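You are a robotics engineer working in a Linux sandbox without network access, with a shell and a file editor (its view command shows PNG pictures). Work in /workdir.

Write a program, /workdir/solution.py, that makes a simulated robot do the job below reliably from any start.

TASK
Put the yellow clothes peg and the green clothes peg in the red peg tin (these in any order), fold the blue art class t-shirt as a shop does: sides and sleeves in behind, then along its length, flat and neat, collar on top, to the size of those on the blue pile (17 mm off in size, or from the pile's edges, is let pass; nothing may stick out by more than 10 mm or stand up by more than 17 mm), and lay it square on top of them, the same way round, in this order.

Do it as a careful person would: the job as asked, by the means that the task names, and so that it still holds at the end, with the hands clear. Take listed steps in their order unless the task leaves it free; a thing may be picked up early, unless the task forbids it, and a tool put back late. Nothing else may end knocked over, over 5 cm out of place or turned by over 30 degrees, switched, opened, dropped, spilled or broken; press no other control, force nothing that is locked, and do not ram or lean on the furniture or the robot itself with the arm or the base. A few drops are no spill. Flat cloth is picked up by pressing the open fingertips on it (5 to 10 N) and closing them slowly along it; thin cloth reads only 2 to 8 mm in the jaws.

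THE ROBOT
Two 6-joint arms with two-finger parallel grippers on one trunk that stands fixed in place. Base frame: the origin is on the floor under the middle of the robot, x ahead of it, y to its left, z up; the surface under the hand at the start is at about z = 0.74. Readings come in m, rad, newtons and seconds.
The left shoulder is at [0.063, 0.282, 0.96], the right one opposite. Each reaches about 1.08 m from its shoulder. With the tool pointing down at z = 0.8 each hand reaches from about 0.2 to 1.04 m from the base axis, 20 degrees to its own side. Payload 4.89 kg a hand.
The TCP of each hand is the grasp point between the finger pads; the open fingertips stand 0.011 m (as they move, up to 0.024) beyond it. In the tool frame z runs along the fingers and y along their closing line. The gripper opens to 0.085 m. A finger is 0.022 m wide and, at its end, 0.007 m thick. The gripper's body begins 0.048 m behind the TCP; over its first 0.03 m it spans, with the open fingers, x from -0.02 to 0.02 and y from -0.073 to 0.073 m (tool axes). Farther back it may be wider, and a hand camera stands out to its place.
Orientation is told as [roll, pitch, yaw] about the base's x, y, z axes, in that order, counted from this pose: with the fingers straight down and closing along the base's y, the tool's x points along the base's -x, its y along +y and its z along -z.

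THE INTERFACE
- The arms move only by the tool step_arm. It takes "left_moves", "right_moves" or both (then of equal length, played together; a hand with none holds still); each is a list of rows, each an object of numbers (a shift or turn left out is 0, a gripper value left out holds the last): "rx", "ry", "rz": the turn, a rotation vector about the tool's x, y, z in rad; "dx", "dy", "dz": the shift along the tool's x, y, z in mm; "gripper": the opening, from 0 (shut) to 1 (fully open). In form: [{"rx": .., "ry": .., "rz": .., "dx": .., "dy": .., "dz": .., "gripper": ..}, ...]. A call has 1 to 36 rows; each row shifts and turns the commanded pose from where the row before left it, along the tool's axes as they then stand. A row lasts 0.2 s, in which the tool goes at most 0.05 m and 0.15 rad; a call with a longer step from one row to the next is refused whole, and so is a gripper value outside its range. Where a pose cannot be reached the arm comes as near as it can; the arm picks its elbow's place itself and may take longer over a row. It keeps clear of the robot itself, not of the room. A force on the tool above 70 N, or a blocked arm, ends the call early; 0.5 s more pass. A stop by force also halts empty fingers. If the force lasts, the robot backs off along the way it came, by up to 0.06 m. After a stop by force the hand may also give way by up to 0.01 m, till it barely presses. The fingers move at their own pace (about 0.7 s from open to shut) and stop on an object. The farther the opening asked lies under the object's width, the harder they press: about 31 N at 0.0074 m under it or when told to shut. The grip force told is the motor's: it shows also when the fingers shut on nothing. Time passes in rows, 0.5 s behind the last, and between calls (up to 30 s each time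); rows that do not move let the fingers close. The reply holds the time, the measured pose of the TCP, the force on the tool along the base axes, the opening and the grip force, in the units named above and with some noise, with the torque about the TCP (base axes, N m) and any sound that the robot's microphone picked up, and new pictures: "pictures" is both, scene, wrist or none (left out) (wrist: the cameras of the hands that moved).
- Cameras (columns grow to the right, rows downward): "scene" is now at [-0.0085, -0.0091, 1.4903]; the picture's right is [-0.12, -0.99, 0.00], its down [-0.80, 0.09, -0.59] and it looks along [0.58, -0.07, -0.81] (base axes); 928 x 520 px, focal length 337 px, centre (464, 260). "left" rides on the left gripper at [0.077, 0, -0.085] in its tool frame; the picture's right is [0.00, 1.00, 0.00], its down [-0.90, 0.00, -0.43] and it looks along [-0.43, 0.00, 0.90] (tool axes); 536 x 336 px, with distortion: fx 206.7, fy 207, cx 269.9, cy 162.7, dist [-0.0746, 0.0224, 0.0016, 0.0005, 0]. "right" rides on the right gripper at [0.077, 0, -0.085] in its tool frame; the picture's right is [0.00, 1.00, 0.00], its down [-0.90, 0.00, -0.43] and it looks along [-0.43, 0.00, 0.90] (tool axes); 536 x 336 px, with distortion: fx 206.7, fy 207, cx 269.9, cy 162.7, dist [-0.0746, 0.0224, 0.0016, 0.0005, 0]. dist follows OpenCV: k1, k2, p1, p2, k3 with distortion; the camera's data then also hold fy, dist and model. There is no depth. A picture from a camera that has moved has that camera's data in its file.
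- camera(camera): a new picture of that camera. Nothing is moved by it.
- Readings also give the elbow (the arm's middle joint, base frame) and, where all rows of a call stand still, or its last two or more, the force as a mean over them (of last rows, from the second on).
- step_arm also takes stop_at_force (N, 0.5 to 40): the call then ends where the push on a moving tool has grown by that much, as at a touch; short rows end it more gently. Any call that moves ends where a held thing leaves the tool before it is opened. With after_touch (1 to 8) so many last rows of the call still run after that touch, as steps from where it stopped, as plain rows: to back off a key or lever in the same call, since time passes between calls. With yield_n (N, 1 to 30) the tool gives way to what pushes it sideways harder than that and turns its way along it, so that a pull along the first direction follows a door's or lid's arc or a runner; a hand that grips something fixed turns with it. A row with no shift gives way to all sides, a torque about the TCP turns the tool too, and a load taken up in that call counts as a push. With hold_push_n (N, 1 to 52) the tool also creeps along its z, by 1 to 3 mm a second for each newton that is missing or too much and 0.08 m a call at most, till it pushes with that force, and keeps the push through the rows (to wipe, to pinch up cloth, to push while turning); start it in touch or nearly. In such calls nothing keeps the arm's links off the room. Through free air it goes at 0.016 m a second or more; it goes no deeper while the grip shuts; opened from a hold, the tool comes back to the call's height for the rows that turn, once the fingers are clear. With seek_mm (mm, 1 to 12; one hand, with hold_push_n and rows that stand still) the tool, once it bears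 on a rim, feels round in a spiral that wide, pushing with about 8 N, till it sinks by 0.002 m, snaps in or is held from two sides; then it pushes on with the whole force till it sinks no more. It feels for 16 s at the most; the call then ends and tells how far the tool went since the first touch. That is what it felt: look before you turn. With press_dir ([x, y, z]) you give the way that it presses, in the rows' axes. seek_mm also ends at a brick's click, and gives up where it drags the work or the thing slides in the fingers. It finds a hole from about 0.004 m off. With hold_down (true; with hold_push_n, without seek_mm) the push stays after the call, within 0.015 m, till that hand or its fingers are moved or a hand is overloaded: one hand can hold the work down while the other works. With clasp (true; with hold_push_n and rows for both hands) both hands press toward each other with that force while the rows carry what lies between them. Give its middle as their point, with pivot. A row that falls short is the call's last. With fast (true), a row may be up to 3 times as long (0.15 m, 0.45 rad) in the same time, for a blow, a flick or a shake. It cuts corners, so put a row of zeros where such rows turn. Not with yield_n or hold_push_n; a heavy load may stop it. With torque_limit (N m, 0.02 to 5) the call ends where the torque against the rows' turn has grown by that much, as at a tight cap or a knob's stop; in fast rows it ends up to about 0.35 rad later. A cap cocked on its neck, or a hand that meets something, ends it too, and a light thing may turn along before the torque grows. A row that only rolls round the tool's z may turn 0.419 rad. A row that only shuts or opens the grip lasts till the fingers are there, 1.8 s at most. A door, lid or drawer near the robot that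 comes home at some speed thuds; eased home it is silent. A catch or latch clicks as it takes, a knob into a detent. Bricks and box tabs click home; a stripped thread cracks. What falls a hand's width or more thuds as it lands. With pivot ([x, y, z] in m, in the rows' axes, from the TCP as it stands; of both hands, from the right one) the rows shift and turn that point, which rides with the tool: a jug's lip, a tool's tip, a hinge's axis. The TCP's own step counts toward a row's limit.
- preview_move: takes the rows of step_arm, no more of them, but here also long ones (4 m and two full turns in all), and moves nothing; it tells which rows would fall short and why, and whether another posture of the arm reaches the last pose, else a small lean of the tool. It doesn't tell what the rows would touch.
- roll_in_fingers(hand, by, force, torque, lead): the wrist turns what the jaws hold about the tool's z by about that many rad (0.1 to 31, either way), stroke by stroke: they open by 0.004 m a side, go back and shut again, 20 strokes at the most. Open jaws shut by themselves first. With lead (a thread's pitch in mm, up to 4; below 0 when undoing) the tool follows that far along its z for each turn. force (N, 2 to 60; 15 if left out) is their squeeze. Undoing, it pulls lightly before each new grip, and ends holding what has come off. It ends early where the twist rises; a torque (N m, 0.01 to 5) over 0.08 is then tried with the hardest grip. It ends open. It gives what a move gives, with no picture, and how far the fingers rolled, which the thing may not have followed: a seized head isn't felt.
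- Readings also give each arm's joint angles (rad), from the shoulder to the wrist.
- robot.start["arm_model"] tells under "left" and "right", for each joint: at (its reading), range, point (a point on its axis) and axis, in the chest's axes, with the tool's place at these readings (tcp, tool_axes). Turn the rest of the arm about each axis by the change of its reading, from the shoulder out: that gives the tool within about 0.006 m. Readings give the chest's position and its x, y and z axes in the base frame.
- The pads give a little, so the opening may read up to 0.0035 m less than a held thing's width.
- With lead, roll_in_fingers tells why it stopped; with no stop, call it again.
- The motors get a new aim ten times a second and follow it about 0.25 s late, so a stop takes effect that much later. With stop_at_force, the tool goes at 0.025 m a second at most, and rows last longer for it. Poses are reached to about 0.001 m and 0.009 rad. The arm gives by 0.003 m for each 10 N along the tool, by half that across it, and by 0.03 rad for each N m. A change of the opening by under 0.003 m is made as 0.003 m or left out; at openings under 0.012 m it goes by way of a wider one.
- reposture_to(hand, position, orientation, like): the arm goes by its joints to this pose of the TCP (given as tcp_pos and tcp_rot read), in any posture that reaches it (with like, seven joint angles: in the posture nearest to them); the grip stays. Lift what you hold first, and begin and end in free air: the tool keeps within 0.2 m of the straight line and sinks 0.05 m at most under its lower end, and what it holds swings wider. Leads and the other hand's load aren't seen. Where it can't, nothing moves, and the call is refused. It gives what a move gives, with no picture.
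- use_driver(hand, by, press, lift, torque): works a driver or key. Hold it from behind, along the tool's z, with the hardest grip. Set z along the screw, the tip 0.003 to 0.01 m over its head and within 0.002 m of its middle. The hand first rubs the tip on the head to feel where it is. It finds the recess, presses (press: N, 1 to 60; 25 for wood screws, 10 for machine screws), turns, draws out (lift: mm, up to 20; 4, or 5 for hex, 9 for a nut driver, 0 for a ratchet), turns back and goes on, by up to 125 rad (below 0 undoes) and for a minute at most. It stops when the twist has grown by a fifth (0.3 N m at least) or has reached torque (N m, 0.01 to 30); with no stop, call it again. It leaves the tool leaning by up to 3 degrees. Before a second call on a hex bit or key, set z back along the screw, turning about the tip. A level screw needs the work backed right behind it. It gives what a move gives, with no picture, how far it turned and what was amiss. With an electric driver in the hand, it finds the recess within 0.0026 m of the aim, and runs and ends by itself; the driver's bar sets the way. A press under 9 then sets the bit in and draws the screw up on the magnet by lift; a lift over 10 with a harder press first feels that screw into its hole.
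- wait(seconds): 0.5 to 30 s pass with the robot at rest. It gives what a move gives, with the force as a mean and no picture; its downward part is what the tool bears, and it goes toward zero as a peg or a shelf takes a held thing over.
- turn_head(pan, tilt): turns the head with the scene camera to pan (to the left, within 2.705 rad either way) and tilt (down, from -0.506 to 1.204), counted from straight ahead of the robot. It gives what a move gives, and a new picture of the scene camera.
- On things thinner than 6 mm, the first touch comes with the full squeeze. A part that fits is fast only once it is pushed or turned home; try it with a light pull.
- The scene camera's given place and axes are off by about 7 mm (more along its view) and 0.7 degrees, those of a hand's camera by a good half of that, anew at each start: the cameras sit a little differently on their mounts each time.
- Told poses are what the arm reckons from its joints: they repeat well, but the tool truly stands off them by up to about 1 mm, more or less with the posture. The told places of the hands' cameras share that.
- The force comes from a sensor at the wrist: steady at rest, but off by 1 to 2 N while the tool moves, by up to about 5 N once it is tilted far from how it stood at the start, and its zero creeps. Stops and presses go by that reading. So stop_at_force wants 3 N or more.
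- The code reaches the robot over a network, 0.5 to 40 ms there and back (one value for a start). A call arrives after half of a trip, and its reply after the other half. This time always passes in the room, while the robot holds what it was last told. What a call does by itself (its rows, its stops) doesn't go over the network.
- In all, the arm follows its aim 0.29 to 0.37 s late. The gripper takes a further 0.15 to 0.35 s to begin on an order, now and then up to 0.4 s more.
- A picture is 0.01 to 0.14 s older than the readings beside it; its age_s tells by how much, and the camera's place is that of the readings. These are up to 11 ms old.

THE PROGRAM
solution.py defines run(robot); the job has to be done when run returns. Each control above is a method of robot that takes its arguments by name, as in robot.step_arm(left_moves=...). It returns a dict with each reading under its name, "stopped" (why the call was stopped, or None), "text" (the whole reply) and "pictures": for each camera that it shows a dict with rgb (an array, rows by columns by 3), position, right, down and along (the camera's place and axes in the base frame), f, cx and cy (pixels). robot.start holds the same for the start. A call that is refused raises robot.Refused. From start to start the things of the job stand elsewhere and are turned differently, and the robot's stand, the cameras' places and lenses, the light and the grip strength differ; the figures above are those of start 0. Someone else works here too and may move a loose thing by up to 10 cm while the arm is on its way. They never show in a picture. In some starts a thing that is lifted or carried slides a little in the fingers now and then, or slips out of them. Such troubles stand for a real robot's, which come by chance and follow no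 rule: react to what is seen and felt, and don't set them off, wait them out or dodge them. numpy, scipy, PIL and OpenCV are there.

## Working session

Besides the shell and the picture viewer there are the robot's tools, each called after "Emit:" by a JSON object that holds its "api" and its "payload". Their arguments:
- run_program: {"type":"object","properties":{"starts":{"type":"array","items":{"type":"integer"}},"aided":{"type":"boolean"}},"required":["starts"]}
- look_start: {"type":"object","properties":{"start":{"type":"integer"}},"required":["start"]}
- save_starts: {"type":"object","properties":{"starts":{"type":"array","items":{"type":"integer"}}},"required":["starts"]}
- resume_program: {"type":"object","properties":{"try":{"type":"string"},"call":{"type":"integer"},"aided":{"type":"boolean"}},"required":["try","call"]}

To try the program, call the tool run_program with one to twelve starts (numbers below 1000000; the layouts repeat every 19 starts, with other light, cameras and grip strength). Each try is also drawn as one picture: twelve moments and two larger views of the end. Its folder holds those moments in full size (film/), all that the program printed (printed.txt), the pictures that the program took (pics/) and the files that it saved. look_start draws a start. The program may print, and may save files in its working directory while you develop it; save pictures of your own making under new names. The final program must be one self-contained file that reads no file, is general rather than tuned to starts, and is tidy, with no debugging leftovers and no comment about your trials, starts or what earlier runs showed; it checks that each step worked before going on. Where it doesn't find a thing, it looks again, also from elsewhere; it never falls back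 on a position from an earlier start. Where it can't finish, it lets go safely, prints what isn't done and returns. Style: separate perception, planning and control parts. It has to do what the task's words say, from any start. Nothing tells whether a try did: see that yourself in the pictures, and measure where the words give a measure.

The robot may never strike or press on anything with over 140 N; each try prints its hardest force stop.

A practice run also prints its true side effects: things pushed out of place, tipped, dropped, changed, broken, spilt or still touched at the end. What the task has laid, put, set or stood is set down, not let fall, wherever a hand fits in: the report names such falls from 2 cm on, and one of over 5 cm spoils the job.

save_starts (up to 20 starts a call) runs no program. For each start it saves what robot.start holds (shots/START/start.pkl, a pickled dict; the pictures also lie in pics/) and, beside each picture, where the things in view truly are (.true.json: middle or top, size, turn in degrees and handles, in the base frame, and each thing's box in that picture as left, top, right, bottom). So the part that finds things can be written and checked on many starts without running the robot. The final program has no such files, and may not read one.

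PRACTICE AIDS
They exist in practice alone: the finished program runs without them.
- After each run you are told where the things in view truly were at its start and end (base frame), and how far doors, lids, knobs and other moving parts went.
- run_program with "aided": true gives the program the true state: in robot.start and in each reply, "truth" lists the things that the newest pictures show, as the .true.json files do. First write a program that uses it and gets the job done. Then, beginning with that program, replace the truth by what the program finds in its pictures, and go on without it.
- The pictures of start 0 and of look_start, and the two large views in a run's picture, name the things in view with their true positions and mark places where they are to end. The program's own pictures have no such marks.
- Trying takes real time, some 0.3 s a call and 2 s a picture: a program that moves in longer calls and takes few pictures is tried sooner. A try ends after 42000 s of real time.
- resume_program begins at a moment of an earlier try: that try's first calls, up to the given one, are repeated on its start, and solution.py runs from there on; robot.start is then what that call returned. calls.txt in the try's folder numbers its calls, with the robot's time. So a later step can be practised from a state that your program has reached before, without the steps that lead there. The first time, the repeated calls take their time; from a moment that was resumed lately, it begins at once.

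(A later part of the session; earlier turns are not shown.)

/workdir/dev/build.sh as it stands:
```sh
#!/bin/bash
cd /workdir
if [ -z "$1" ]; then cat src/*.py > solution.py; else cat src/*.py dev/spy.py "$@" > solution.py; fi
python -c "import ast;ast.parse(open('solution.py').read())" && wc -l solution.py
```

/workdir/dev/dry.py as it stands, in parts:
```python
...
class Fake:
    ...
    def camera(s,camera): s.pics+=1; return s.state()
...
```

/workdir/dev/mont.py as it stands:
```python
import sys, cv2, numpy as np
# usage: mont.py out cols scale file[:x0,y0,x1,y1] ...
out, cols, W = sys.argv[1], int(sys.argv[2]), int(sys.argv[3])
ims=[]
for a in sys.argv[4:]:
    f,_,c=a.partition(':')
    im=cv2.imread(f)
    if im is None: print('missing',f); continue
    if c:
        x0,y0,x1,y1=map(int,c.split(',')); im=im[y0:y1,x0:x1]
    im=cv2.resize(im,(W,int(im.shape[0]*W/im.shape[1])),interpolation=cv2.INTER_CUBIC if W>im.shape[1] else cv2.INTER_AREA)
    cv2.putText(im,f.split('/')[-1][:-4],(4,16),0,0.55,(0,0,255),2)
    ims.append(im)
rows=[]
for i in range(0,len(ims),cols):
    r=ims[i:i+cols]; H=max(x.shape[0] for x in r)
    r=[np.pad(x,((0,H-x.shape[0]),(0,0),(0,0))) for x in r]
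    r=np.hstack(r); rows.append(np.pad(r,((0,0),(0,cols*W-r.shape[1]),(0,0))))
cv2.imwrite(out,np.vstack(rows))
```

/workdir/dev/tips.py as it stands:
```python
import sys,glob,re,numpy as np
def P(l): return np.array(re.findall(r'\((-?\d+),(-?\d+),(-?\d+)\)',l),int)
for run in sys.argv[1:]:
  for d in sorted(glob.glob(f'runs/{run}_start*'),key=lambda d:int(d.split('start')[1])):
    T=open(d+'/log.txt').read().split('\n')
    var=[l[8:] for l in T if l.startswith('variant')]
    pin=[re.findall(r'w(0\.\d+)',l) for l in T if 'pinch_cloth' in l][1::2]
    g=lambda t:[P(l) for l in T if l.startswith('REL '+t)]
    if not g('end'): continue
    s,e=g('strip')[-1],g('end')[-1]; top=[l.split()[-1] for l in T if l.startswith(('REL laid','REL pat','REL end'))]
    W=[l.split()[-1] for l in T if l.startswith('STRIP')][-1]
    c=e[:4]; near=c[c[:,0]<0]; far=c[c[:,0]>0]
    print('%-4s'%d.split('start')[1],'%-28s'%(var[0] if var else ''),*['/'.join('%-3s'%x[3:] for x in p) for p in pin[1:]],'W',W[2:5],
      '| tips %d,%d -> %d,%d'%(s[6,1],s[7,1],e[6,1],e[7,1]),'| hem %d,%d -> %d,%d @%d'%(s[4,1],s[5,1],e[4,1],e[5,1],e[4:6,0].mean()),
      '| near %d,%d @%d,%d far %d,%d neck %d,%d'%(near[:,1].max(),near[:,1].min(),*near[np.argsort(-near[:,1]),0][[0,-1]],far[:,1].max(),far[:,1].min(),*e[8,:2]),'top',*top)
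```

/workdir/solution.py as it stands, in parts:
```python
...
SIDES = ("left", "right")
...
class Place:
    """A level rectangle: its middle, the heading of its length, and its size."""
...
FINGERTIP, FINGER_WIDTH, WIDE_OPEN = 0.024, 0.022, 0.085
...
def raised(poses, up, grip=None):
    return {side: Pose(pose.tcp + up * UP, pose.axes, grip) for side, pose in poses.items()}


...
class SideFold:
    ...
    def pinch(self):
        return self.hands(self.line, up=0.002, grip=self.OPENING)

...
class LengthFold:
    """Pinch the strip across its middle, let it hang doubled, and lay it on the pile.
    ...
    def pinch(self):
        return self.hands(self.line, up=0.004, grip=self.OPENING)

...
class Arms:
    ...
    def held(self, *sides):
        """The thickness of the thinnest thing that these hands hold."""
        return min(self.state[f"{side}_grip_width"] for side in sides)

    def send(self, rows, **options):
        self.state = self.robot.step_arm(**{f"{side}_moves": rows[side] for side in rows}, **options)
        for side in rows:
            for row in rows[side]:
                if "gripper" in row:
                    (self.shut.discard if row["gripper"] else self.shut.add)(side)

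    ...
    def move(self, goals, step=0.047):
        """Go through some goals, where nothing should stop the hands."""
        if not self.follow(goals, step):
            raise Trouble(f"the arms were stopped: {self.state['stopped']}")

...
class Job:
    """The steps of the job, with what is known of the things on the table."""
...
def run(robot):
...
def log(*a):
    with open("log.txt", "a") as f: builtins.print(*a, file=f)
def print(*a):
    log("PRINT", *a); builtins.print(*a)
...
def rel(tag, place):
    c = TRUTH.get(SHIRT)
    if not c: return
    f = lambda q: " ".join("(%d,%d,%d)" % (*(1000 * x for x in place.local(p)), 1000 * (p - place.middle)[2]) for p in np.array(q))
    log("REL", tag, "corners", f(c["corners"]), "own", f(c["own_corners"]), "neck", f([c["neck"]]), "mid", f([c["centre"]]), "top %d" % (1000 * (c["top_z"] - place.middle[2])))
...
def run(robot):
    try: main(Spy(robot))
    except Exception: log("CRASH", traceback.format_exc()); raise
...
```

Emit:
{"api": "run_program", "payload": {"starts": [2,6,7,8,9,12,13,4,14,3,16,17], "aided": true}}

```text
start 2: the program ran to its end; ended at 288 s after 156 calls; force stops 0; side effects: none; picture: runs/019_start2/film.png
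truly, at the start (base frame, m): yellow clothes peg middle [0.624, 0.39, 0.748], turned -131.0 degrees; peg tin top [0.81, -0.345, 0.744], turned -90.0 degrees; green clothes peg middle [0.783, 0.415, 0.748], turned -69.0 degrees; blue art class t-shirt middle [0.732, 0.047, 0.742], its own corners (two of the hem, then the upper outer ends) [[0.48, 0.18, 0.742], [0.526, -0.15, 0.742], [0.88, -0.187, 0.743], [0.811, 0.313, 0.743]], the middle of its top edge [0.933, 0.075, 0.742], 100% lying open; folded blue t-shirt middle [0.611, -0.296, 0.771], turned -80.0 degrees; folded blue t-shirt middle [0.622, -0.284, 0.75], turned -83.0 degrees; red peg tin middle [0.81, -0.345, 0.757], turned -90.0 degrees
truly, at the end (base frame, m): yellow clothes peg middle [0.797, -0.349, 0.752], turned 90.0 degrees; peg tin top [0.809, -0.345, 0.744], turned -89.0 degrees; green clothes peg middle [0.827, -0.345, 0.753], turned -92.0 degrees; blue art class t-shirt middle [0.599, -0.293, 0.794], its own corners (two of the hem, then the upper outer ends) [[0.689, -0.236, 0.788], [0.68, -0.291, 0.791], [0.643, -0.237, 0.791], [0.664, -0.324, 0.802]], the middle of its top edge [0.706, -0.268, 0.783], 28% lying open; folded blue t-shirt middle [0.611, -0.296, 0.771], turned -80.0 degrees; folded blue t-shirt middle [0.622, -0.284, 0.75], turned -83.0 degrees; red peg tin middle [0.809, -0.345, 0.757], turned -89.0 degrees
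Done: the pegs are in the tin and the t-shirt lies folded on the pile.

start 6: the program ran to its end; ended at 311 s after 171 calls; force stops 0; side effects: none; picture: runs/019_start6/film.png
truly, at the start (base frame, m): yellow clothes peg middle [0.572, 0.443, 0.748], turned 107.0 degrees; peg tin top [0.81, -0.245, 0.744], turned -90.0 degrees; green clothes peg middle [0.76, 0.544, 0.748], turned 133.0 degrees; blue art class t-shirt middle [0.761, 0.158, 0.742], its own corners (two of the hem, then the upper outer ends) [[0.513, 0.298, 0.742], [0.549, -0.033, 0.742], [0.903, -0.081, 0.743], [0.847, 0.421, 0.743]], the middle of its top edge [0.963, 0.18, 0.742], 100% lying open; folded blue t-shirt middle [0.579, -0.262, 0.771], turned -83.0 degrees; folded blue t-shirt middle [0.59, -0.253, 0.75], turned -86.0 degrees; red peg tin middle [0.81, -0.245, 0.757], turned -90.0 degrees
truly, at the end (base frame, m): yellow clothes peg middle [0.801, -0.241, 0.752], turned -90.0 degrees; peg tin top [0.81, -0.244, 0.744], turned -90.0 degrees; green clothes peg middle [0.831, -0.245, 0.753], turned -89.0 degrees; blue art class t-shirt middle [0.569, -0.264, 0.794], its own corners (two of the hem, then the upper outer ends) [[0.653, -0.221, 0.785], [0.644, -0.27, 0.789], [0.616, -0.224, 0.789], [0.623, -0.322, 0.799]], the middle of its top edge [0.686, -0.262, 0.783], 28% lying open; folded blue t-shirt middle [0.579, -0.262, 0.771], turned -83.0 degrees; folded blue t-shirt middle [0.59, -0.253, 0.75], turned -86.0 degrees
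Done: the pegs are in the tin and the t-shirt lies folded on the pile.

start 7: the program ran to its end; ended at 319 s after 177 calls; force stops 0; side effects: none; picture: runs/019_start7/film.png
truly, at the start (base frame, m): yellow clothes peg middle [0.677, 0.308, 0.748], turned -7.0 degrees; peg tin top [0.91, -0.345, 0.744], turned -90.0 degrees; green clothes peg middle [0.738, 0.432, 0.748], turned 124.0 degrees; blue art class t-shirt middle [0.797, 0.049, 0.742], its own corners (two of the hem, then the upper outer ends) [[0.543, 0.179, 0.742], [0.593, -0.151, 0.742], [0.949, -0.183, 0.743], [0.872, 0.316, 0.743]], the middle of its top edge [0.998, 0.08, 0.742], 100% lying open; folded blue t-shirt middle [0.676, -0.256, 0.771], turned -95.0 degrees; folded blue t-shirt middle [0.686, -0.258, 0.75], turned -98.0 degrees
truly, at the end (base frame, m): yellow clothes peg middle [0.895, -0.351, 0.752], turned -89.0 degrees; peg tin top [0.903, -0.345, 0.744], turned -90.0 degrees; green clothes peg middle [0.924, -0.346, 0.753], turned 91.0 degrees; blue art class t-shirt middle [0.662, -0.256, 0.793], its own corners (two of the hem, then the upper outer ends) [[0.749, -0.231, 0.797], [0.75, -0.302, 0.787], [0.725, -0.232, 0.795], [0.719, -0.298, 0.804]], the middle of its top edge [0.773, -0.279, 0.783], 29% lying open; folded blue t-shirt middle [0.676, -0.256, 0.771], turned -95.0 degrees; folded blue t-shirt middle [0.686, -0.258, 0.75], turned -98.0 degrees
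Done: the pegs are in the tin and the t-shirt lies folded on the pile.

start 8: the program ran to its end; ended at 287 s after 156 calls; force stops 0; side effects: none; picture: runs/019_start8/film.png
truly, at the start (base frame, m): yellow clothes peg middle [0.65, 0.241, 0.748], turned -93.0 degrees; peg tin top [0.91, -0.395, 0.744], turned -90.0 degrees; green clothes peg middle [0.788, 0.31, 0.748], turned 137.0 degrees; blue art class t-shirt middle [0.806, 0.011, 0.742], its own corners (two of the hem, then the upper outer ends) [[0.558, 0.152, 0.742], [0.593, -0.179, 0.742], [0.947, -0.228, 0.743], [0.894, 0.274, 0.743]], the middle of its top edge [1.008, 0.032, 0.742], 100% lying open; folded blue t-shirt middle [0.691, -0.342, 0.771], turned -75.0 degrees; folded blue t-shirt middle [0.701, -0.329, 0.75], turned -78.0 degrees; red peg tin middle [0.91, -0.395, 0.757], turned -90.0 degrees
truly, at the end (base frame, m): yellow clothes peg middle [0.898, -0.398, 0.752], turned 89.0 degrees; peg tin top [0.911, -0.395, 0.744], turned -90.0 degrees; green clothes peg middle [0.922, -0.395, 0.753], turned 91.0 degrees; blue art class t-shirt middle [0.679, -0.342, 0.794], its own corners (two of the hem, then the upper outer ends) [[0.76, -0.29, 0.787], [0.772, -0.338, 0.791], [0.724, -0.285, 0.793], [0.749, -0.356, 0.804]], the middle of its top edge [0.789, -0.317, 0.783], 28% lying open; folded blue t-shirt middle [0.691, -0.342, 0.771], turned -75.0 degrees; folded blue t-shirt middle [0.701, -0.329, 0.75], turned -78.0 degrees
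Done: the pegs are in the tin and the t-shirt lies folded on the pile.

start 9: the program ran to its end; ended at 299 s after 156 calls; force stops 0; side effects: none; picture: runs/019_start9/film.png
truly, at the start (base frame, m): yellow clothes peg middle [0.636, 0.382, 0.748], turned 61.0 degrees; peg tin top [0.91, -0.295, 0.744], turned -90.0 degrees; green clothes peg middle [0.815, 0.398, 0.748], turned -35.0 degrees; blue art class t-shirt middle [0.852, 0.112, 0.742], its own corners (two of the hem, then the upper outer ends) [[0.615, 0.27, 0.742], [0.627, -0.063, 0.742], [0.976, -0.136, 0.743], [0.957, 0.369, 0.743]], the middle of its top edge [1.055, 0.12, 0.742], 100% lying open; folded blue t-shirt middle [0.68, -0.21, 0.771], turned -82.0 degrees; folded blue t-shirt middle [0.691, -0.199, 0.75], turned -85.0 degrees
truly, at the end (base frame, m): yellow clothes peg middle [0.894, -0.302, 0.752], turned -89.0 degrees; peg tin top [0.903, -0.295, 0.744], turned -89.0 degrees; green clothes peg middle [0.923, -0.307, 0.753], turned -85.0 degrees; blue art class t-shirt middle [0.669, -0.209, 0.794], its own corners (two of the hem, then the upper outer ends) [[0.751, -0.177, 0.787], [0.76, -0.226, 0.791], [0.731, -0.183, 0.796], [0.732, -0.244, 0.803]], the middle of its top edge [0.785, -0.193, 0.783], 28% lying open; folded blue t-shirt middle [0.68, -0.21, 0.771], turned -82.0 degrees
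Done: the pegs are in the tin and the t-shirt lies folded on the pile.

start 12: the program ran to its end; ended at 280 s after 159 calls; force stops 0; side effects: none; picture: runs/019_start12/film.png
truly, at the start (base frame, m): yellow clothes peg middle [0.591, 0.358, 0.748], turned -179.0 degrees; peg tin top [0.71, -0.295, 0.744], turned -90.0 degrees; green clothes peg middle [0.629, 0.466, 0.748], turned -10.0 degrees; blue art class t-shirt middle [0.576, 0.111, 0.742], its own corners (two of the hem, then the upper outer ends) [[0.329, 0.253, 0.742], [0.363, -0.078, 0.743], [0.715, -0.128, 0.743], [0.663, 0.371, 0.744]], the middle of its top edge [0.778, 0.131, 0.742], 100% lying open; folded blue t-shirt middle [0.497, -0.233, 0.771], turned -100.0 degrees; folded blue t-shirt middle [0.507, -0.236, 0.75], turned -102.0 degrees; red peg tin middle [0.71, -0.295, 0.757], turned -90.0 degrees
truly, at the end (base frame, m): yellow clothes peg middle [0.698, -0.311, 0.752], turned 89.0 degrees; peg tin top [0.709, -0.296, 0.744], turned -90.0 degrees; green clothes peg middle [0.724, -0.299, 0.753], turned -91.0 degrees; blue art class t-shirt middle [0.484, -0.228, 0.796], its own corners (two of the hem, then the upper outer ends) [[0.57, -0.213, 0.791], [0.568, -0.271, 0.789], [0.543, -0.2, 0.794], [0.549, -0.285, 0.803]], the middle of its top edge [0.597, -0.262, 0.784], 28% lying open; red peg tin middle [0.709, -0.296, 0.757], turned -90.0 degrees; folded blue t-shirt middle [0.495, -0.233, 0.771], turned -100.0 degrees; folded blue t-shirt middle [0.504, -0.235, 0.75], turned -102.0 degrees
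Done: the pegs are in the tin and the t-shirt lies folded on the pile.

start 13: the program ran to its end; ended at 310 s after 171 calls; force stops 0; side effects: none; picture: runs/019_start13/film.png
truly, at the start (base frame, m): yellow clothes peg middle [0.618, 0.427, 0.748], turned -30.0 degrees; peg tin top [0.86, -0.245, 0.744], turned -90.0 degrees; green clothes peg middle [0.777, 0.455, 0.748], turned -95.0 degrees; blue art class t-shirt middle [0.767, 0.151, 0.742], its own corners (two of the hem, then the upper outer ends) [[0.526, 0.303, 0.742], [0.546, -0.029, 0.742], [0.897, -0.093, 0.743], [0.866, 0.41, 0.743]], the middle of its top edge [0.97, 0.164, 0.742], 100% lying open; folded blue t-shirt middle [0.618, -0.23, 0.771], turned -86.0 degrees; folded blue t-shirt middle [0.63, -0.224, 0.75], turned -89.0 degrees; red peg tin middle [0.86, -0.245, 0.757], turned -90.0 degrees
truly, at the end (base frame, m): yellow clothes peg middle [0.849, -0.233, 0.752], turned 89.0 degrees; peg tin top [0.859, -0.245, 0.744], turned -90.0 degrees; green clothes peg middle [0.879, -0.236, 0.753], turned -94.0 degrees; blue art class t-shirt middle [0.611, -0.235, 0.795], its own corners (two of the hem, then the upper outer ends) [[0.692, -0.195, 0.793], [0.689, -0.301, 0.792], [0.701, -0.217, 0.783], [0.661, -0.274, 0.798]], the middle of its top edge [0.726, -0.224, 0.783], 30% lying open; folded blue t-shirt middle [0.618, -0.23, 0.771], turned -86.0 degrees; folded blue t-shirt middle [0.63, -0.224, 0.75], turned -89.0 degrees
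Done: the pegs are in the tin and the t-shirt lies folded on the pile.

start 4: the program ran to its end; ended at 289 s after 156 calls; force stops 0; side effects: none; picture: runs/019_start4/film.png
truly, at the start (base frame, m): yellow clothes peg middle [0.643, 0.248, 0.748], turned 174.0 degrees; peg tin top [0.86, -0.395, 0.744], turned -90.0 degrees; green clothes peg middle [0.752, 0.34, 0.748], turned -152.0 degrees; blue art class t-shirt middle [0.756, 0.011, 0.742], its own corners (two of the hem, then the upper outer ends) [[0.508, 0.152, 0.742], [0.543, -0.179, 0.742], [0.897, -0.228, 0.743], [0.844, 0.274, 0.743]], the middle of its top edge [0.958, 0.032, 0.742], 100% lying open; folded blue t-shirt middle [0.622, -0.405, 0.771], turned -93.0 degrees; folded blue t-shirt middle [0.632, -0.405, 0.75], turned -96.0 degrees; red peg tin middle [0.86, -0.395, 0.757], turned -90.0 degrees
truly, at the end (base frame, m): yellow clothes peg middle [0.848, -0.401, 0.752], turned 90.0 degrees; peg tin top [0.858, -0.395, 0.744], turned -90.0 degrees; green clothes peg middle [0.879, -0.396, 0.753], turned 88.0 degrees; blue art class t-shirt middle [0.612, -0.399, 0.795], its own corners (two of the hem, then the upper outer ends) [[0.689, -0.365, 0.788], [0.69, -0.433, 0.787], [0.67, -0.375, 0.787], [0.677, -0.443, 0.803]], the middle of its top edge [0.723, -0.414, 0.783], 29% lying open; folded blue t-shirt middle [0.622, -0.405, 0.771], turned -93.0 degrees; folded blue t-shirt middle [0.632, -0.405, 0.75], turned -96.0 degrees; red peg tin middle [0.858, -0.395, 0.757], turned -90.0 degrees
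Done: the pegs are in the tin and the t-shirt lies folded on the pile.

start 14: the program ran to its end; ended at 271 s after 141 calls; force stops 0; side effects: none; picture: runs/019_start14/film.png
truly, at the start (base frame, m): yellow clothes peg middle [0.464, 0.34, 0.748], turned -134.0 degrees; peg tin top [0.76, -0.395, 0.744], turned -90.0 degrees; green clothes peg middle [0.573, 0.289, 0.748], turned -35.0 degrees; blue art class t-shirt middle [0.713, 0.001, 0.742], its own corners (two of the hem, then the upper outer ends) [[0.465, 0.142, 0.742], [0.501, -0.189, 0.742], [0.854, -0.238, 0.743], [0.8, 0.264, 0.743]], the middle of its top edge [0.915, 0.022, 0.742], 100% lying open; folded blue t-shirt middle [0.54, -0.374, 0.771], turned -87.0 degrees; folded blue t-shirt middle [0.552, -0.368, 0.75], turned -89.0 degrees; red peg tin middle [0.76, -0.395, 0.757], turned -90.0 degrees
truly, at the end (base frame, m): yellow clothes peg middle [0.75, -0.396, 0.752], turned 90.0 degrees; peg tin top [0.76, -0.395, 0.744], turned -89.0 degrees; green clothes peg middle [0.768, -0.397, 0.752], turned -89.0 degrees; blue art class t-shirt middle [0.527, -0.375, 0.793], its own corners (two of the hem, then the upper outer ends) [[0.62, -0.326, 0.786], [0.623, -0.397, 0.788], [0.585, -0.323, 0.791], [0.578, -0.41, 0.797]], the middle of its top edge [0.642, -0.382, 0.783], 28% lying open; folded blue t-shirt middle [0.538, -0.374, 0.771], turned -87.0 degrees; folded blue t-shirt middle [0.549, -0.368, 0.75], turned -89.0 degrees; red peg tin middle [0.76, -0.395, 0.757], turned -89.0 degrees
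Done: the pegs are in the tin and the t-shirt lies folded on the pile.

start 3: the program ran to its end; ended at 289 s after 156 calls; force stops 0; side effects: none; picture: runs/019_start3/film.png
truly, at the start (base frame, m): yellow clothes peg middle [0.534, 0.413, 0.748], turned -97.0 degrees; peg tin top [0.86, -0.295, 0.744], turned -90.0 degrees; green clothes peg middle [0.816, 0.453, 0.748], turned 172.0 degrees; blue art class t-shirt middle [0.784, 0.099, 0.742], its own corners (two of the hem, then the upper outer ends) [[0.539, 0.244, 0.742], [0.568, -0.087, 0.742], [0.92, -0.143, 0.743], [0.876, 0.36, 0.743]], the middle of its top edge [0.986, 0.116, 0.742], 100% lying open; folded blue t-shirt middle [0.627, -0.307, 0.771], turned -93.0 degrees; folded blue t-shirt middle [0.637, -0.306, 0.75], turned -95.0 degrees
truly, at the end (base frame, m): yellow clothes peg middle [0.849, -0.3, 0.752], turned 91.0 degrees; peg tin top [0.858, -0.295, 0.744], turned -90.0 degrees; green clothes peg middle [0.878, -0.297, 0.753], turned 89.0 degrees; blue art class t-shirt middle [0.621, -0.311, 0.795], its own corners (two of the hem, then the upper outer ends) [[0.705, -0.291, 0.783], [0.698, -0.382, 0.789], [0.72, -0.296, 0.783], [0.67, -0.358, 0.801]], the middle of its top edge [0.736, -0.312, 0.783], 29% lying open; folded blue t-shirt middle [0.627, -0.307, 0.771], turned -93.0 degrees; folded blue t-shirt middle [0.637, -0.306, 0.75], turned -95.0 degrees
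Done: the pegs are in the tin and the t-shirt lies folded on the pile.

start 16: the program ran to its end; ended at 287 s after 156 calls; force stops 0; side effects: none; picture: runs/019_start16/film.png
truly, at the start (base frame, m): yellow clothes peg middle [0.562, 0.35, 0.748], turned 58.0 degrees; peg tin top [0.86, -0.345, 0.744], turned -90.0 degrees; green clothes peg middle [0.738, 0.412, 0.748], turned 3.0 degrees; blue art class t-shirt middle [0.756, 0.061, 0.742], its own corners (two of the hem, then the upper outer ends) [[0.508, 0.202, 0.742], [0.543, -0.129, 0.742], [0.897, -0.178, 0.743], [0.844, 0.324, 0.743]], the middle of its top edge [0.958, 0.082, 0.742], 100% lying open; folded blue t-shirt middle [0.643, -0.368, 0.771], turned -74.0 degrees; folded blue t-shirt middle [0.653, -0.356, 0.75], turned -77.0 degrees
truly, at the end (base frame, m): yellow clothes peg middle [0.848, -0.352, 0.752], turned -89.0 degrees; peg tin top [0.859, -0.345, 0.744], turned -90.0 degrees; green clothes peg middle [0.876, -0.348, 0.752], turned -86.0 degrees; blue art class t-shirt middle [0.633, -0.365, 0.794], its own corners (two of the hem, then the upper outer ends) [[0.71, -0.313, 0.794], [0.733, -0.369, 0.788], [0.677, -0.304, 0.792], [0.699, -0.396, 0.798]], the middle of its top edge [0.74, -0.328, 0.783], 29% lying open; folded blue t-shirt middle [0.643, -0.368, 0.771], turned -74.0 degrees; folded blue t-shirt middle [0.653, -0.356, 0.75], turned -77.0 degrees
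Done: the pegs are in the tin and the t-shirt lies folded on the pile.

start 17: the program ran to its end; ended at 318 s after 171 calls; force stops 0; side effects: none; picture: runs/019_start17/film.png
truly, at the start (base frame, m): yellow clothes peg middle [0.678, 0.374, 0.748], turned 95.0 degrees; peg tin top [0.86, -0.345, 0.744], turned -90.0 degrees; green clothes peg middle [0.841, 0.404, 0.748], turned -154.0 degrees; blue art class t-shirt middle [0.793, 0.045, 0.742], its own corners (two of the hem, then the upper outer ends) [[0.548, 0.19, 0.742], [0.577, -0.141, 0.742], [0.929, -0.197, 0.742], [0.885, 0.306, 0.743]], the middle of its top edge [0.995, 0.062, 0.742], 100% lying open; folded blue t-shirt middle [0.658, -0.315, 0.771], turned -86.0 degrees; folded blue t-shirt middle [0.67, -0.308, 0.75], turned -89.0 degrees
truly, at the end (base frame, m): yellow clothes peg middle [0.849, -0.348, 0.752], turned -90.0 degrees; peg tin top [0.859, -0.345, 0.744], turned -90.0 degrees; green clothes peg middle [0.881, -0.344, 0.753], turned 90.0 degrees; blue art class t-shirt middle [0.649, -0.314, 0.796], its own corners (two of the hem, then the upper outer ends) [[0.72, -0.281, 0.795], [0.744, -0.331, 0.792], [0.696, -0.265, 0.792], [0.727, -0.356, 0.8]], the middle of its top edge [0.767, -0.324, 0.783], 27% lying open; folded blue t-shirt middle [0.658, -0.315, 0.771], turned -86.0 degrees; folded blue t-shirt middle [0.67, -0.308, 0.75], turned -89.0 degrees
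Done: the pegs are in the tin and the t-shirt lies folded on the pile.
```

```bash
cd /workdir && python dev/tips.py 019; python dev/rep2.py 019 end
```

```text
2    DRA=0.0 MORE=11              044/068 W 169 | tips 69,-65 -> 52,-36 | hem 17,-17 -> 45,-7 @77 | near 81,-83 @-109,-108 far 107,-90 neck 98,11 top 37 30 30
3    DRA=0.03 MORE=20             07 /035 W 169 | tips 77,-40 -> 15,-48 | hem 26,-10 -> 20,-71 @75 | near 76,-72 @-114,-110 far 96,-113 neck 109,0 top 36 32 32
4    DRA=0.0 MORE=20              061/067 W 178 | tips 67,-45 -> 32,-35 | hem 27,-38 -> 43,-24 @66 | near 88,-80 @-115,-109 far 100,-88 neck 101,-3 top 36 34 34
6    DRA=0.0 MORE=20              064/08  W 172 | tips 70,-64 -> 33,-64 | hem 25,-15 -> 31,-15 @70 | near 88,-84 @-105,-114 far 75,-88 neck 106,-13 top 36 32 32
7    DRA=0.03 MORE=11             076/071 W 175 | tips 65,-57 -> 28,-38 | hem 17,-15 -> 31,-39 @73 | near 82,-85 @-116,-116 far 84,-104 neck 98,-14 top 36 29 29
8    DRA=0.03 MORE=20             08 /068 W 170 | tips 73,-37 -> 46,-28 | hem 20,-9 -> 32,-17 @79 | near 79,-81 @-114,-113 far 96,-89 neck 101,-1 top 35 29 29
9    DRA=0.06 MORE=11             071/076 W 179 | tips 55,-55 -> 19,-40 | hem 20,-29 -> 22,-26 @75 | near 86,-88 @-114,-104 far 101,-46 neck 106,2 top 47 36 36
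12   DRA=0.06 MORE=20             064/064 W 171 | tips 70,-50 -> 40,-41 | hem 22,-35 -> 32,-24 @74 | near 84,-82 @-111,-102 far 97,-74 neck 105,-10 top 43 40 40
13   DRA=0.0 MORE=11              07 /033 W 170 | tips 71,-38 -> 7,-46 | hem 23,-18 -> 29,-75 @70 | near 78,-78 @-113,-106 far 96,-108 neck 108,-1 top 37 32 32
14   DRA=0.03 MORE=11             077/06  W 171 | tips 74,-31 -> 48,-38 | hem 25,-10 -> 43,-27 @83 | near 86,-82 @-107,-107 far 94,-100 neck 103,-13 top 34 30 30
16   DRA=0.06 MORE=11             068/072 W 167 | tips 75,-44 -> 52,-42 | hem 15,-17 -> 34,-25 @82 | near 83,-78 @-111,-110 far 109,-87 neck 104,11 top 32 30 30
17   DRA=0.06 MORE=20             06 /048 W 163 | tips 77,-59 -> 47,-45 | hem 19,-37 -> 29,-21 @74 | near 79,-76 @-110,-107 far 91,-91 neck 108,-16 top 34 33 33
```

View /workdir/view/a.png

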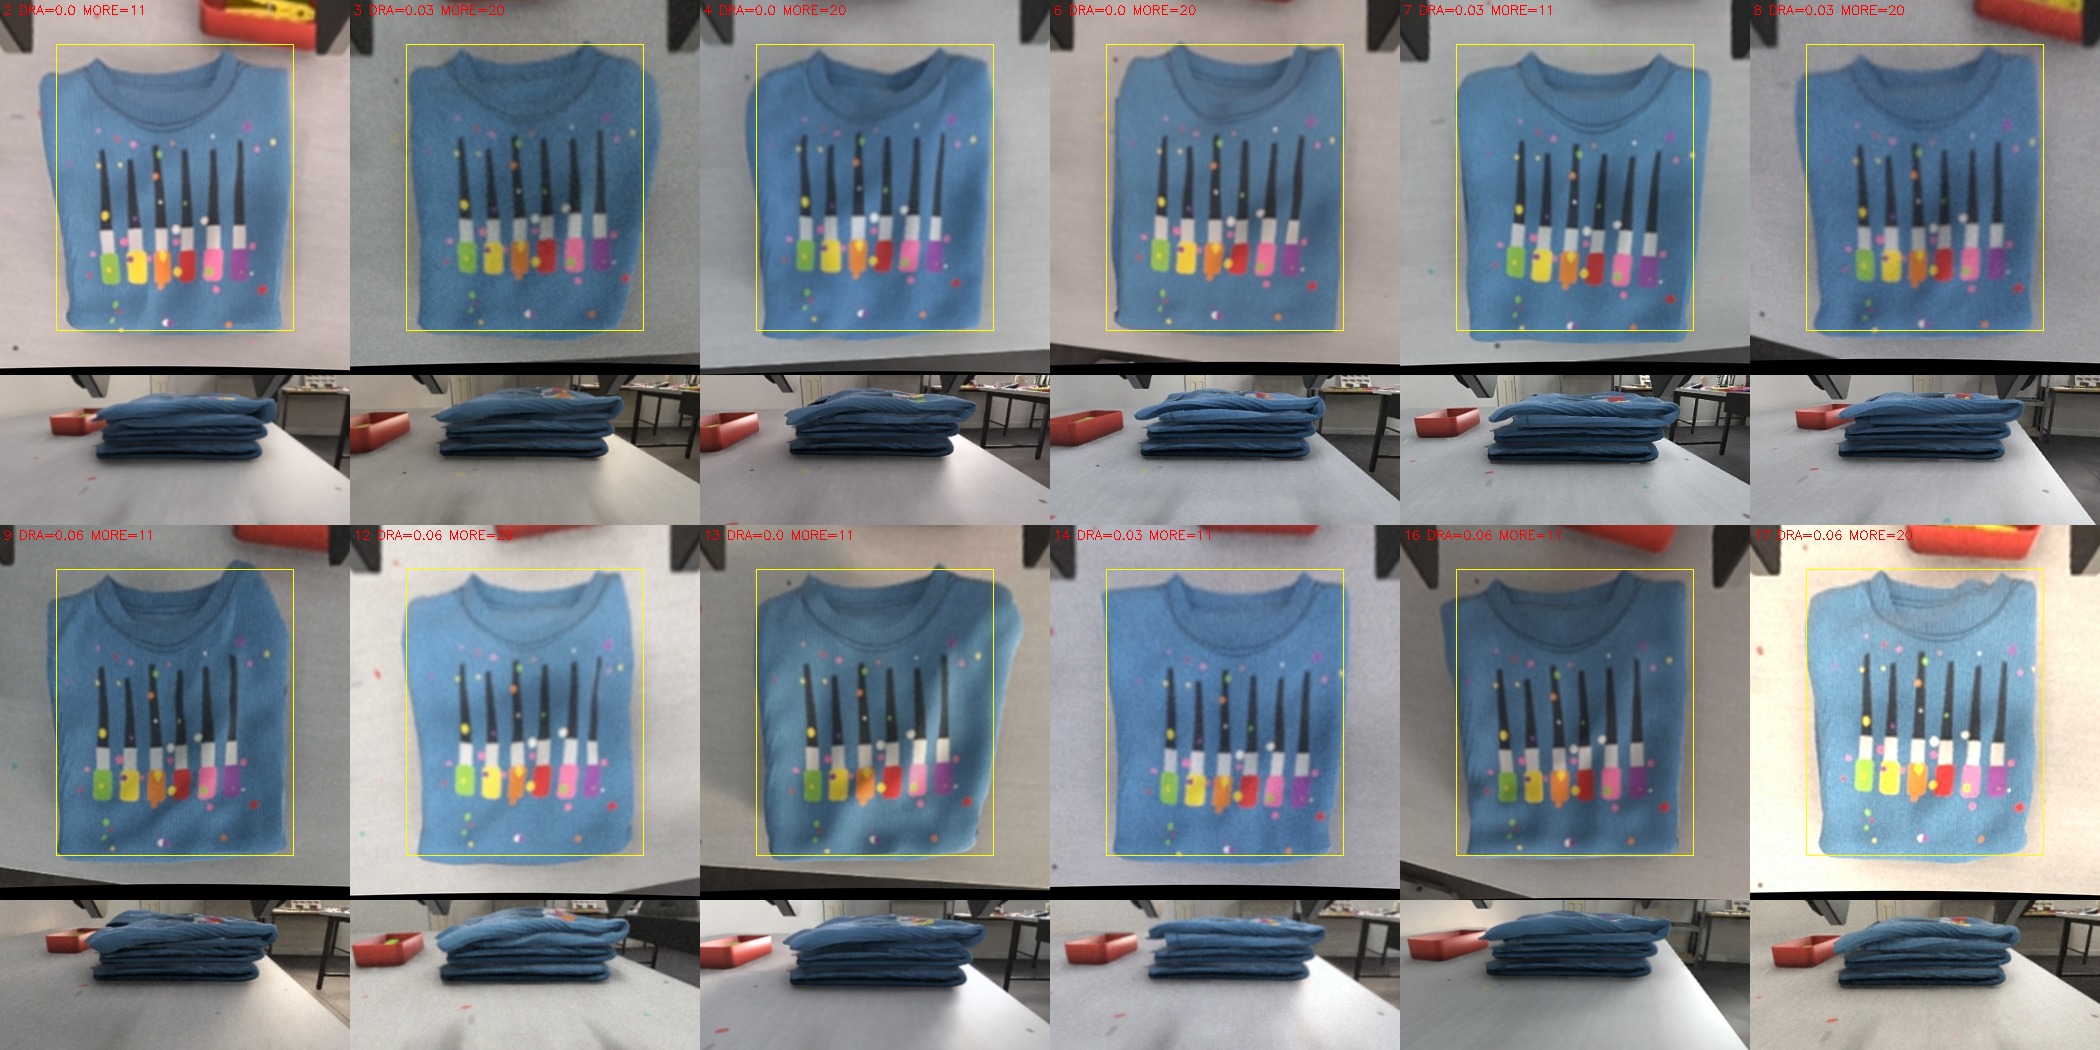

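```bash
cd /workdir && for s in 3 13; do grep -E "^(PILE|STRIP|MOUNT)" runs/019_start$s/log.txt | tail -4; grep -A6 "^STRIP" runs/019_start$s/log.txt | tail -5 | cut -c1-190; done
cat > dev/mkres.py <<'E'
# usage: mkres.py RUNDIR body.py [P-dict]  -> solution.py resuming with job, fold, strip restored
import sys,re,subprocess
d=sys.argv[1]; T=open(f'runs/{d}/log.txt').read().split('\n')
def place(tag):
    l=[l for l in T if l.startswith(tag+' ')][-1]; v=re.findall(r'-?\d+\.\d+(?:e-?\d+)?',l); return f'Place(({",".join(v[:3])}),{",".join(v[3:])})'
m=[[float(x)/1000 for x in re.findall(r'-?\d+\.?\d*',l)] for l in T if l.startswith('MOUNT')]
open('dev/m_res.py','w').write(f'''P = {sys.argv[3] if len(sys.argv)>3 else {}}
def restore(robot):
    job = Job(robot); job.arms.mounts = dict(zip(SIDES, np.array({m}))); job.pile = {place("PILE")}
    log("variant", " ".join(f"{{k}}={{v}}" for k, v in P.items()))
    return job, job.arms, {place("STRIP")}
'''+open(sys.argv[2]).read())
subprocess.run(['dev/build.sh','dev/m_res.py'])
E
cat > dev/r_pinch.py <<'E'
def main(robot):
    job, arms, strip = restore(robot)
    LengthFold.OPENING = op = P.get("op", 0.04); LengthFold.SPREAD = P.get("spread", 0.036); LengthFold.BEND = P.get("bend", 0.005); F = P.get("F", 7)
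    fold = LengthFold(strip, job.pile); poses = fold.pinch()
    arms.move([raised(poses, 0.02, op)]); arms.move([poses], 0.008)
    out = []
    both = lambda rows, f: arms.send({s: rows for s in SIDES}, hold_push_n=f)
    g = lambda ws: [{"gripper": float(w / WIDE_OPEN)} for w in ws]
    both([{}] * 3, F)
    for k in range(P.get("n", 3)):
        both(g([*np.linspace(op, 0.0135, 6)[1:], 0.0]), F)
        out.append((arms.held("left"), arms.held("right")))
        for s in SIDES: cv2.imwrite(f"z_c{k}_{s}.png", np.ascontiguousarray(np.asarray(robot.camera(camera=s)["pictures"][s]["rgb"])[:, :, ::-1]))
        both(g(np.linspace(0.0135, op, 5)), F)
        for s in SIDES: cv2.imwrite(f"z_o{k}_{s}.png", np.ascontiguousarray(np.asarray(robot.camera(camera=s)["pictures"][s]["rgb"])[:, :, ::-1]))
        rel("open", strip)
    print(P, out)
E
python dev/mkres.py 019_start13 dev/r_pinch.py "{}"
```

```text
MOUNT [-2.4  2.1  1.4 -0.1  4.6  4.4]
PILE [0.6251, -0.3073, 0.782] -0.0384 0.2271 0.189
PILE [0.6257, -0.307, 0.782] -0.0384 0.2285 0.1884
STRIP [0.7085, 0.1515, 0.748] 0.7121 0.4378 0.1694
  #130 t=229.0 real=481 fold_onto_pile/travel 9 l [0.6654, 0.1774, 0.8788] F[0.1, -1.4, -0.4] w0.0403 r [0.7275, 0.1054, 0.8805] F[-1.3, -0.2, 2.0] w0.0403 
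  #131 t=230.1 real=482 pinch/move 2 l [0.6669, 0.1779, 0.7907] F[0.1, -1.1, -0.6] w0.0403 r [0.7284, 0.106, 0.7905] F[-0.6, -0.7, 2.0] w0.0403 
  #132 t=232.3 real=501 pinch/move 3 l [0.6672, 0.1778, 0.7706] F[0.3, -1.3, 0.6] w0.0403 r [0.728, 0.1069, 0.7702] F[-1.4, -0.5, 2.2] w0.0403 
  #133 t=233.6 real=519 pinch/pinch_cloth 3 l [0.6688, 0.1766, 0.7686] F[-1.8, 0.2, 7.8] w0.0406 r [0.7274, 0.1081, 0.7684] F[-1.1, -1.7, 4.9] w0.0403 
  #134 t=237.0 real=585 pinch/pinch_cloth 6 l [0.6685, 0.1761, 0.7703] F[0.6, -1.7, 8.2] w0.007 r [0.7272, 0.1086, 0.7697] F[-2.1, -1.5, 8.0] w0.0035 
MOUNT [-0.9 -1.7  2.9 -4.1  7.2 -1.2]
PILE [0.618, -0.2285, 0.782] 0.0698 0.2276 0.1877
PILE [0.6182, -0.2283, 0.782] 0.0733 0.2276 0.1872
STRIP [0.7001, 0.1523, 0.748] 0.8866 0.4364 0.1701
  #145 t=252.4 real=429 fold_onto_pile/travel 9 l [0.6521, 0.1706, 0.8782] F[-1.2, -0.9, 0.1] w0.0396 r [0.7285, 0.1113, 0.8801] F[0.8, -1.1, -0.8] w0.04 
  #146 t=253.6 real=430 pinch/move 2 l [0.6556, 0.1715, 0.791] F[-1.7, -0.8, 0.3] w0.0396 r [0.7278, 0.1114, 0.7902] F[1.6, -0.9, -0.6] w0.04 
  #147 t=254.9 real=437 pinch/move 3 l [0.6542, 0.1717, 0.7701] F[-1.4, -0.6, 0.5] w0.0396 r [0.727, 0.1107, 0.7704] F[1.5, 0.3, -0.4] w0.0403 
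  #148 t=256.2 real=451 pinch/pinch_cloth 3 l [0.655, 0.1703, 0.7684] F[-1.8, -0.1, 5.2] w0.04 r [0.726, 0.1123, 0.7689] F[3.0, -1.4, 6.3] w0.0403 
  #149 t=263.3 real=579 pinch/pinch_cloth 6 l [0.656, 0.1695, 0.7701] F[-1.4, -0.6, 7.1] w0.007 r [0.726, 0.1131, 0.7703] F[1.1, -1.1, 7.3] w0.0033 
1203 solution.py
```

Emit:
{"api": "resume_program", "payload": {"try": "019_start13", "call": 145, "aided": true}}

```text
start 13: the program ran to its end; ended at 289 s after 21 calls; force stops 0; side effects: class shirt is still touched; picture: runs/020_start13/film.png
truly, at the start (base frame, m): yellow clothes peg middle [0.618, 0.427, 0.748], turned -30.0 degrees; peg tin top [0.86, -0.245, 0.744], turned -90.0 degrees; green clothes peg middle [0.777, 0.455, 0.748], turned -95.0 degrees; blue art class t-shirt middle [0.767, 0.151, 0.742], its own corners (two of the hem, then the upper outer ends) [[0.526, 0.303, 0.742], [0.546, -0.029, 0.742], [0.897, -0.093, 0.743], [0.866, 0.41, 0.743]], the middle of its top edge [0.97, 0.164, 0.742], 100% lying open; folded blue t-shirt middle [0.618, -0.23, 0.771], turned -86.0 degrees; folded blue t-shirt middle [0.63, -0.224, 0.75], turned -89.0 degrees; red peg tin middle [0.86, -0.245, 0.757], turned -90.0 degrees
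truly, at the end (base frame, m): green clothes peg middle [0.879, -0.236, 0.753], turned -94.0 degrees; blue art class t-shirt middle [0.705, 0.159, 0.748], its own corners (two of the hem, then the upper outer ends) [[0.545, 0.007, 0.742], [0.585, -0.023, 0.742], [0.716, 0.285, 0.741], [0.796, 0.209, 0.744]], the middle of its top edge [0.835, 0.295, 0.742], 47% lying open; folded blue t-shirt middle [0.63, -0.224, 0.75], turned -89.0 degrees; folded blue t-shirt middle [0.618, -0.23, 0.771], turned -86.0 degrees; red peg tin middle [0.859, -0.245, 0.757], turned -90.0 degrees
{} [(0.0078, 0.0037), (0.007, 0.0052), (0.007, 0.0041)]
```

```bash
cd /workdir && grep REL runs/020_start13/log.txt | cut -c1-200; grep "^REL strip" runs/019_start13/log.txt; python dev/mont.py view/a.png 6 300 $(for s in left right; do for t in c0 o0 c1 o1 c2 o2; do echo runs/020_start13/z_${t}_$s.png:170,110,370,290; done; done)
```

```text
REL open corners (-203,90,5) (-204,-93,-6) (215,-63,-2) (185,81,-7) own (-209,27,-6) (-208,-21,-6) (115,71,-7) (108,-38,-3) neck (198,-14,-6) mid (9,0,0) top 20
REL open corners (-204,91,5) (-203,-93,-6) (212,-62,-2) (182,82,-7) own (-210,26,-6) (-209,-22,-6) (112,71,-7) (104,-38,-3) neck (195,-13,-6) mid (8,0,0) top 21
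REL open corners (-204,91,4) (-204,-93,-6) (212,-62,-2) (182,82,-7) own (-210,28,-6) (-208,-21,-6) (112,71,-7) (104,-38,-4) neck (195,-14,-6) mid (8,0,0) top 21
REL strip corners (-216,87,4) (-214,-89,-6) (223,-61,-2) (194,80,-7) own (-221,23,-6) (-216,-18,-6) (123,71,-7) (115,-38,-3) neck (206,-13,-6) mid (11,0,0) top 19
```

View /workdir/view/a.png

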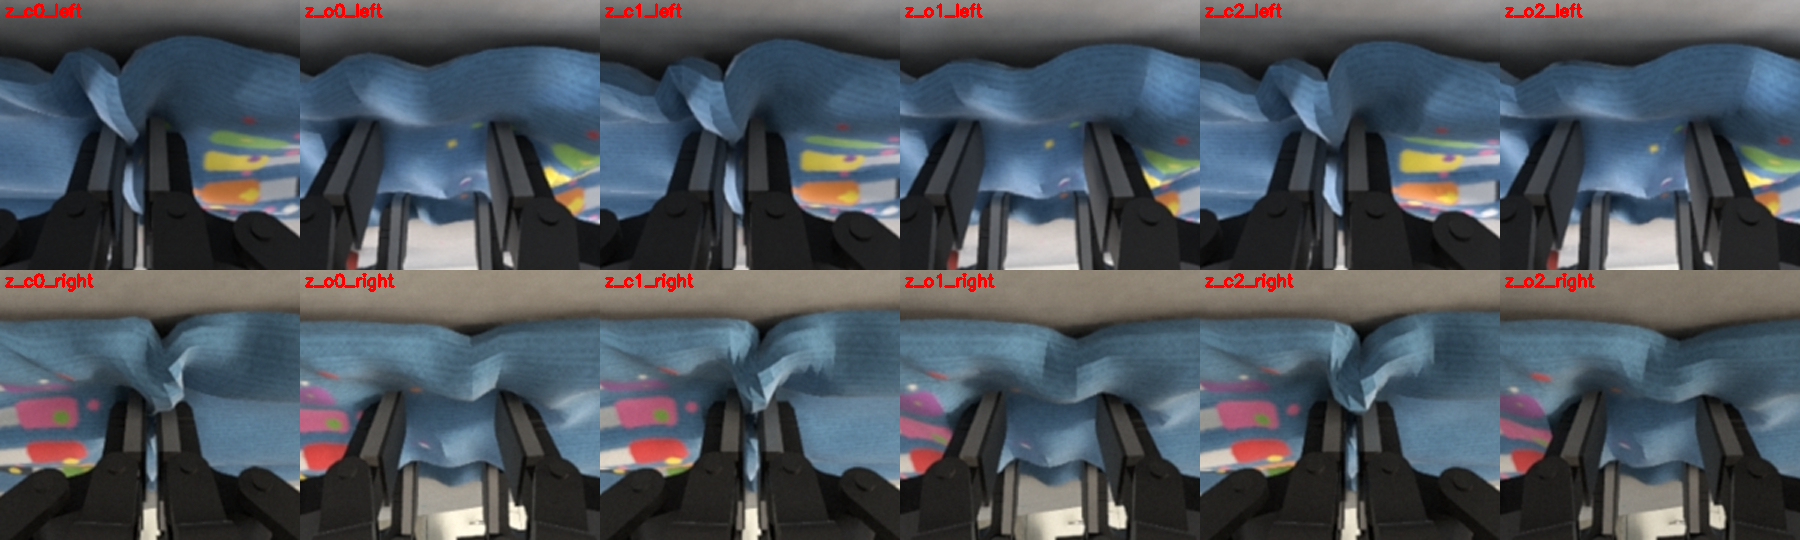

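```bash
cd /workdir && python dev/mkres.py 019_start13 dev/r_pinch.py "dict(op=0.05,n=1)"
```

```text
1203 solution.py
```

Emit:
{"api": "resume_program", "payload": {"try": "019_start13", "call": 145}}

```text
start 13: the program ran to its end; ended at 266 s after 9 calls; force stops 0; side effects: class shirt is still touched; picture: runs/021_start13/film.png
truly, at the start (base frame, m): yellow clothes peg middle [0.618, 0.427, 0.748], turned -30.0 degrees; peg tin top [0.86, -0.245, 0.744], turned -90.0 degrees; green clothes peg middle [0.777, 0.455, 0.748], turned -95.0 degrees; blue art class t-shirt middle [0.767, 0.151, 0.742], its own corners (two of the hem, then the upper outer ends) [[0.526, 0.303, 0.742], [0.546, -0.029, 0.742], [0.897, -0.093, 0.743], [0.866, 0.41, 0.743]], the middle of its top edge [0.97, 0.164, 0.742], 100% lying open; folded blue t-shirt middle [0.618, -0.23, 0.771], turned -86.0 degrees; folded blue t-shirt middle [0.63, -0.224, 0.75], turned -89.0 degrees; red peg tin middle [0.86, -0.245, 0.757], turned -90.0 degrees
truly, at the end (base frame, m): green clothes peg middle [0.879, -0.236, 0.753], turned -94.0 degrees; blue art class t-shirt middle [0.705, 0.159, 0.748], its own corners (two of the hem, then the upper outer ends) [[0.546, -0.001, 0.742], [0.584, -0.023, 0.742], [0.717, 0.286, 0.741], [0.797, 0.212, 0.745]], the middle of its top edge [0.835, 0.298, 0.742], 47% lying open; folded blue t-shirt middle [0.63, -0.224, 0.75], turned -89.0 degrees; folded blue t-shirt middle [0.618, -0.23, 0.771], turned -86.0 degrees; red peg tin middle [0.859, -0.245, 0.757], turned -90.0 degrees
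{'op': 0.05, 'n': 1} [(0.0067, 0.0078)]
```

```bash
cd /workdir && for s in 7 12; do echo == $s; awk '/look_into_tin|INTIN/{p=1} /SHIRTTHERE/{p=0} p' runs/019_start$s/log.txt | grep -vE "sleeves" | sed -E 's/ real=[0-9]+//; s/ F\[[^]]*\]//g; s/ t=[0-9.]+//' | cut -c1-120 | grep -E "EST|TINTHERE|STOP|pick_peg/set_grip" | awk '{printf "%s; ", $0} END{print ""}' | sed -E 's/ dz [-0-9.]+//g; s/ L [0-9.]+ W [0-9.]+//g; s/EST //g'; done
```

```text
== 7
yellow-scene da 10.8 db 5.8 dh 1.9; green-scene da -2.8 db -12.2 dh 2.1; yellow-wrist da 1.3 db 1.3 dh 0.2; yellow-wrist da 1.4 db 1.1 dh -0.2;   #52 pick_peg/set_grip 2 l [0.6786, 0.3086, 0.7683] w0.0188 ; yellow-wrist da -1.8 db -0.2 dh -0.6; yellow-wrist da -1.3 db -0.3 dh -0.4;   #67 pick_peg/set_grip 2 r [0.6202, 0.2521, 0.7696] w0.0183 ; TINTHERE True; yellow-wrist da -2.0 db -1.7 dh -1.5;   #74 set_peg_in_tin/lower 2 r [0.8968, -0.3496, 0.7736] w0.0183 STOP stopped in row 2 (right hand): the force on the to; tin-wrist da 2.0 db -3.0 dh 0.0; green-scene da -2.8 db -12.1 dh 2.0; green-wrist da -0.8 db -1.1 dh 0.1; green-wrist da 22.7 db -5.1 dh 20.0; green-wrist da -0.8 db -0.7 dh -0.6; green-wrist da -1.2 db -0.9 dh -0.6;   #97 pick_peg/set_grip 2 l [0.8256, 0.4268, 0.769] w0.0183 ; green-wrist da 1.0 db -0.0 dh 0.3; green-wrist da 1.7 db 0.3 dh -0.3;   #112 pick_peg/set_grip 2 r [0.6211, 0.2529, 0.7692] w0.0183 ; TINTHERE True; green-wrist da 0.1 db 2.6 dh -1.3;   #119 set_peg_in_tin/lower 3 r [0.9089, -0.3465, 0.7889] w0.0183 STOP stopped in row 3 (right hand): the force on the t; tin-wrist da 2.0 db -2.0 dh 0.0; shirt da 0.4 db -1.7 dh 0.1; 
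== 12
yellow-scene da -2.2 db -1.5 dh 1.4; green-scene da -1.8 db -2.0 dh 0.5; yellow-wrist da 3.1 db 0.5 dh -0.1; yellow-wrist da 7.8 db -1.1 dh 1.2; yellow-wrist da 8.1 db -1.1 dh 1.3;   #55 pick_peg/set_grip 2 r [0.5731, 0.3588, 0.7739] w0.0192 ; TINTHERE True; yellow-wrist da 16.2 db 1.1 dh -2.1;   #62 set_peg_in_tin/lower 2 r [0.7006, -0.2938, 0.7782] w0.0192 STOP stopped in row 2 (right hand): the force on the to; tin-wrist da 1.0 db -1.0 dh 0.0; green-scene da -1.8 db -1.9 dh 0.3; green-wrist da -1.6 db 0.6 dh -0.6; green-wrist da -0.7 db 0.1 dh -0.3;   #79 pick_peg/set_grip 2 l [0.6288, 0.4657, 0.7678] w0.0184 ; green-wrist da -3.0 db 0.4 dh 0.6; green-wrist da -2.5 db 0.7 dh 1.3;   #94 pick_peg/set_grip 2 r [0.4877, 0.3425, 0.7696] w0.0184 ; TINTHERE True; green-wrist da -3.0 db 1.0 dh 0.3;   #101 set_peg_in_tin/lower 3 r [0.7147, -0.2986, 0.7898] w0.0184 STOP stopped in row 3 (right hand): the force on the t; tin-wrist da 1.0 db 0.0 dh 0.0; shirt da -1.1 db -1.0 dh 0.3; 
```

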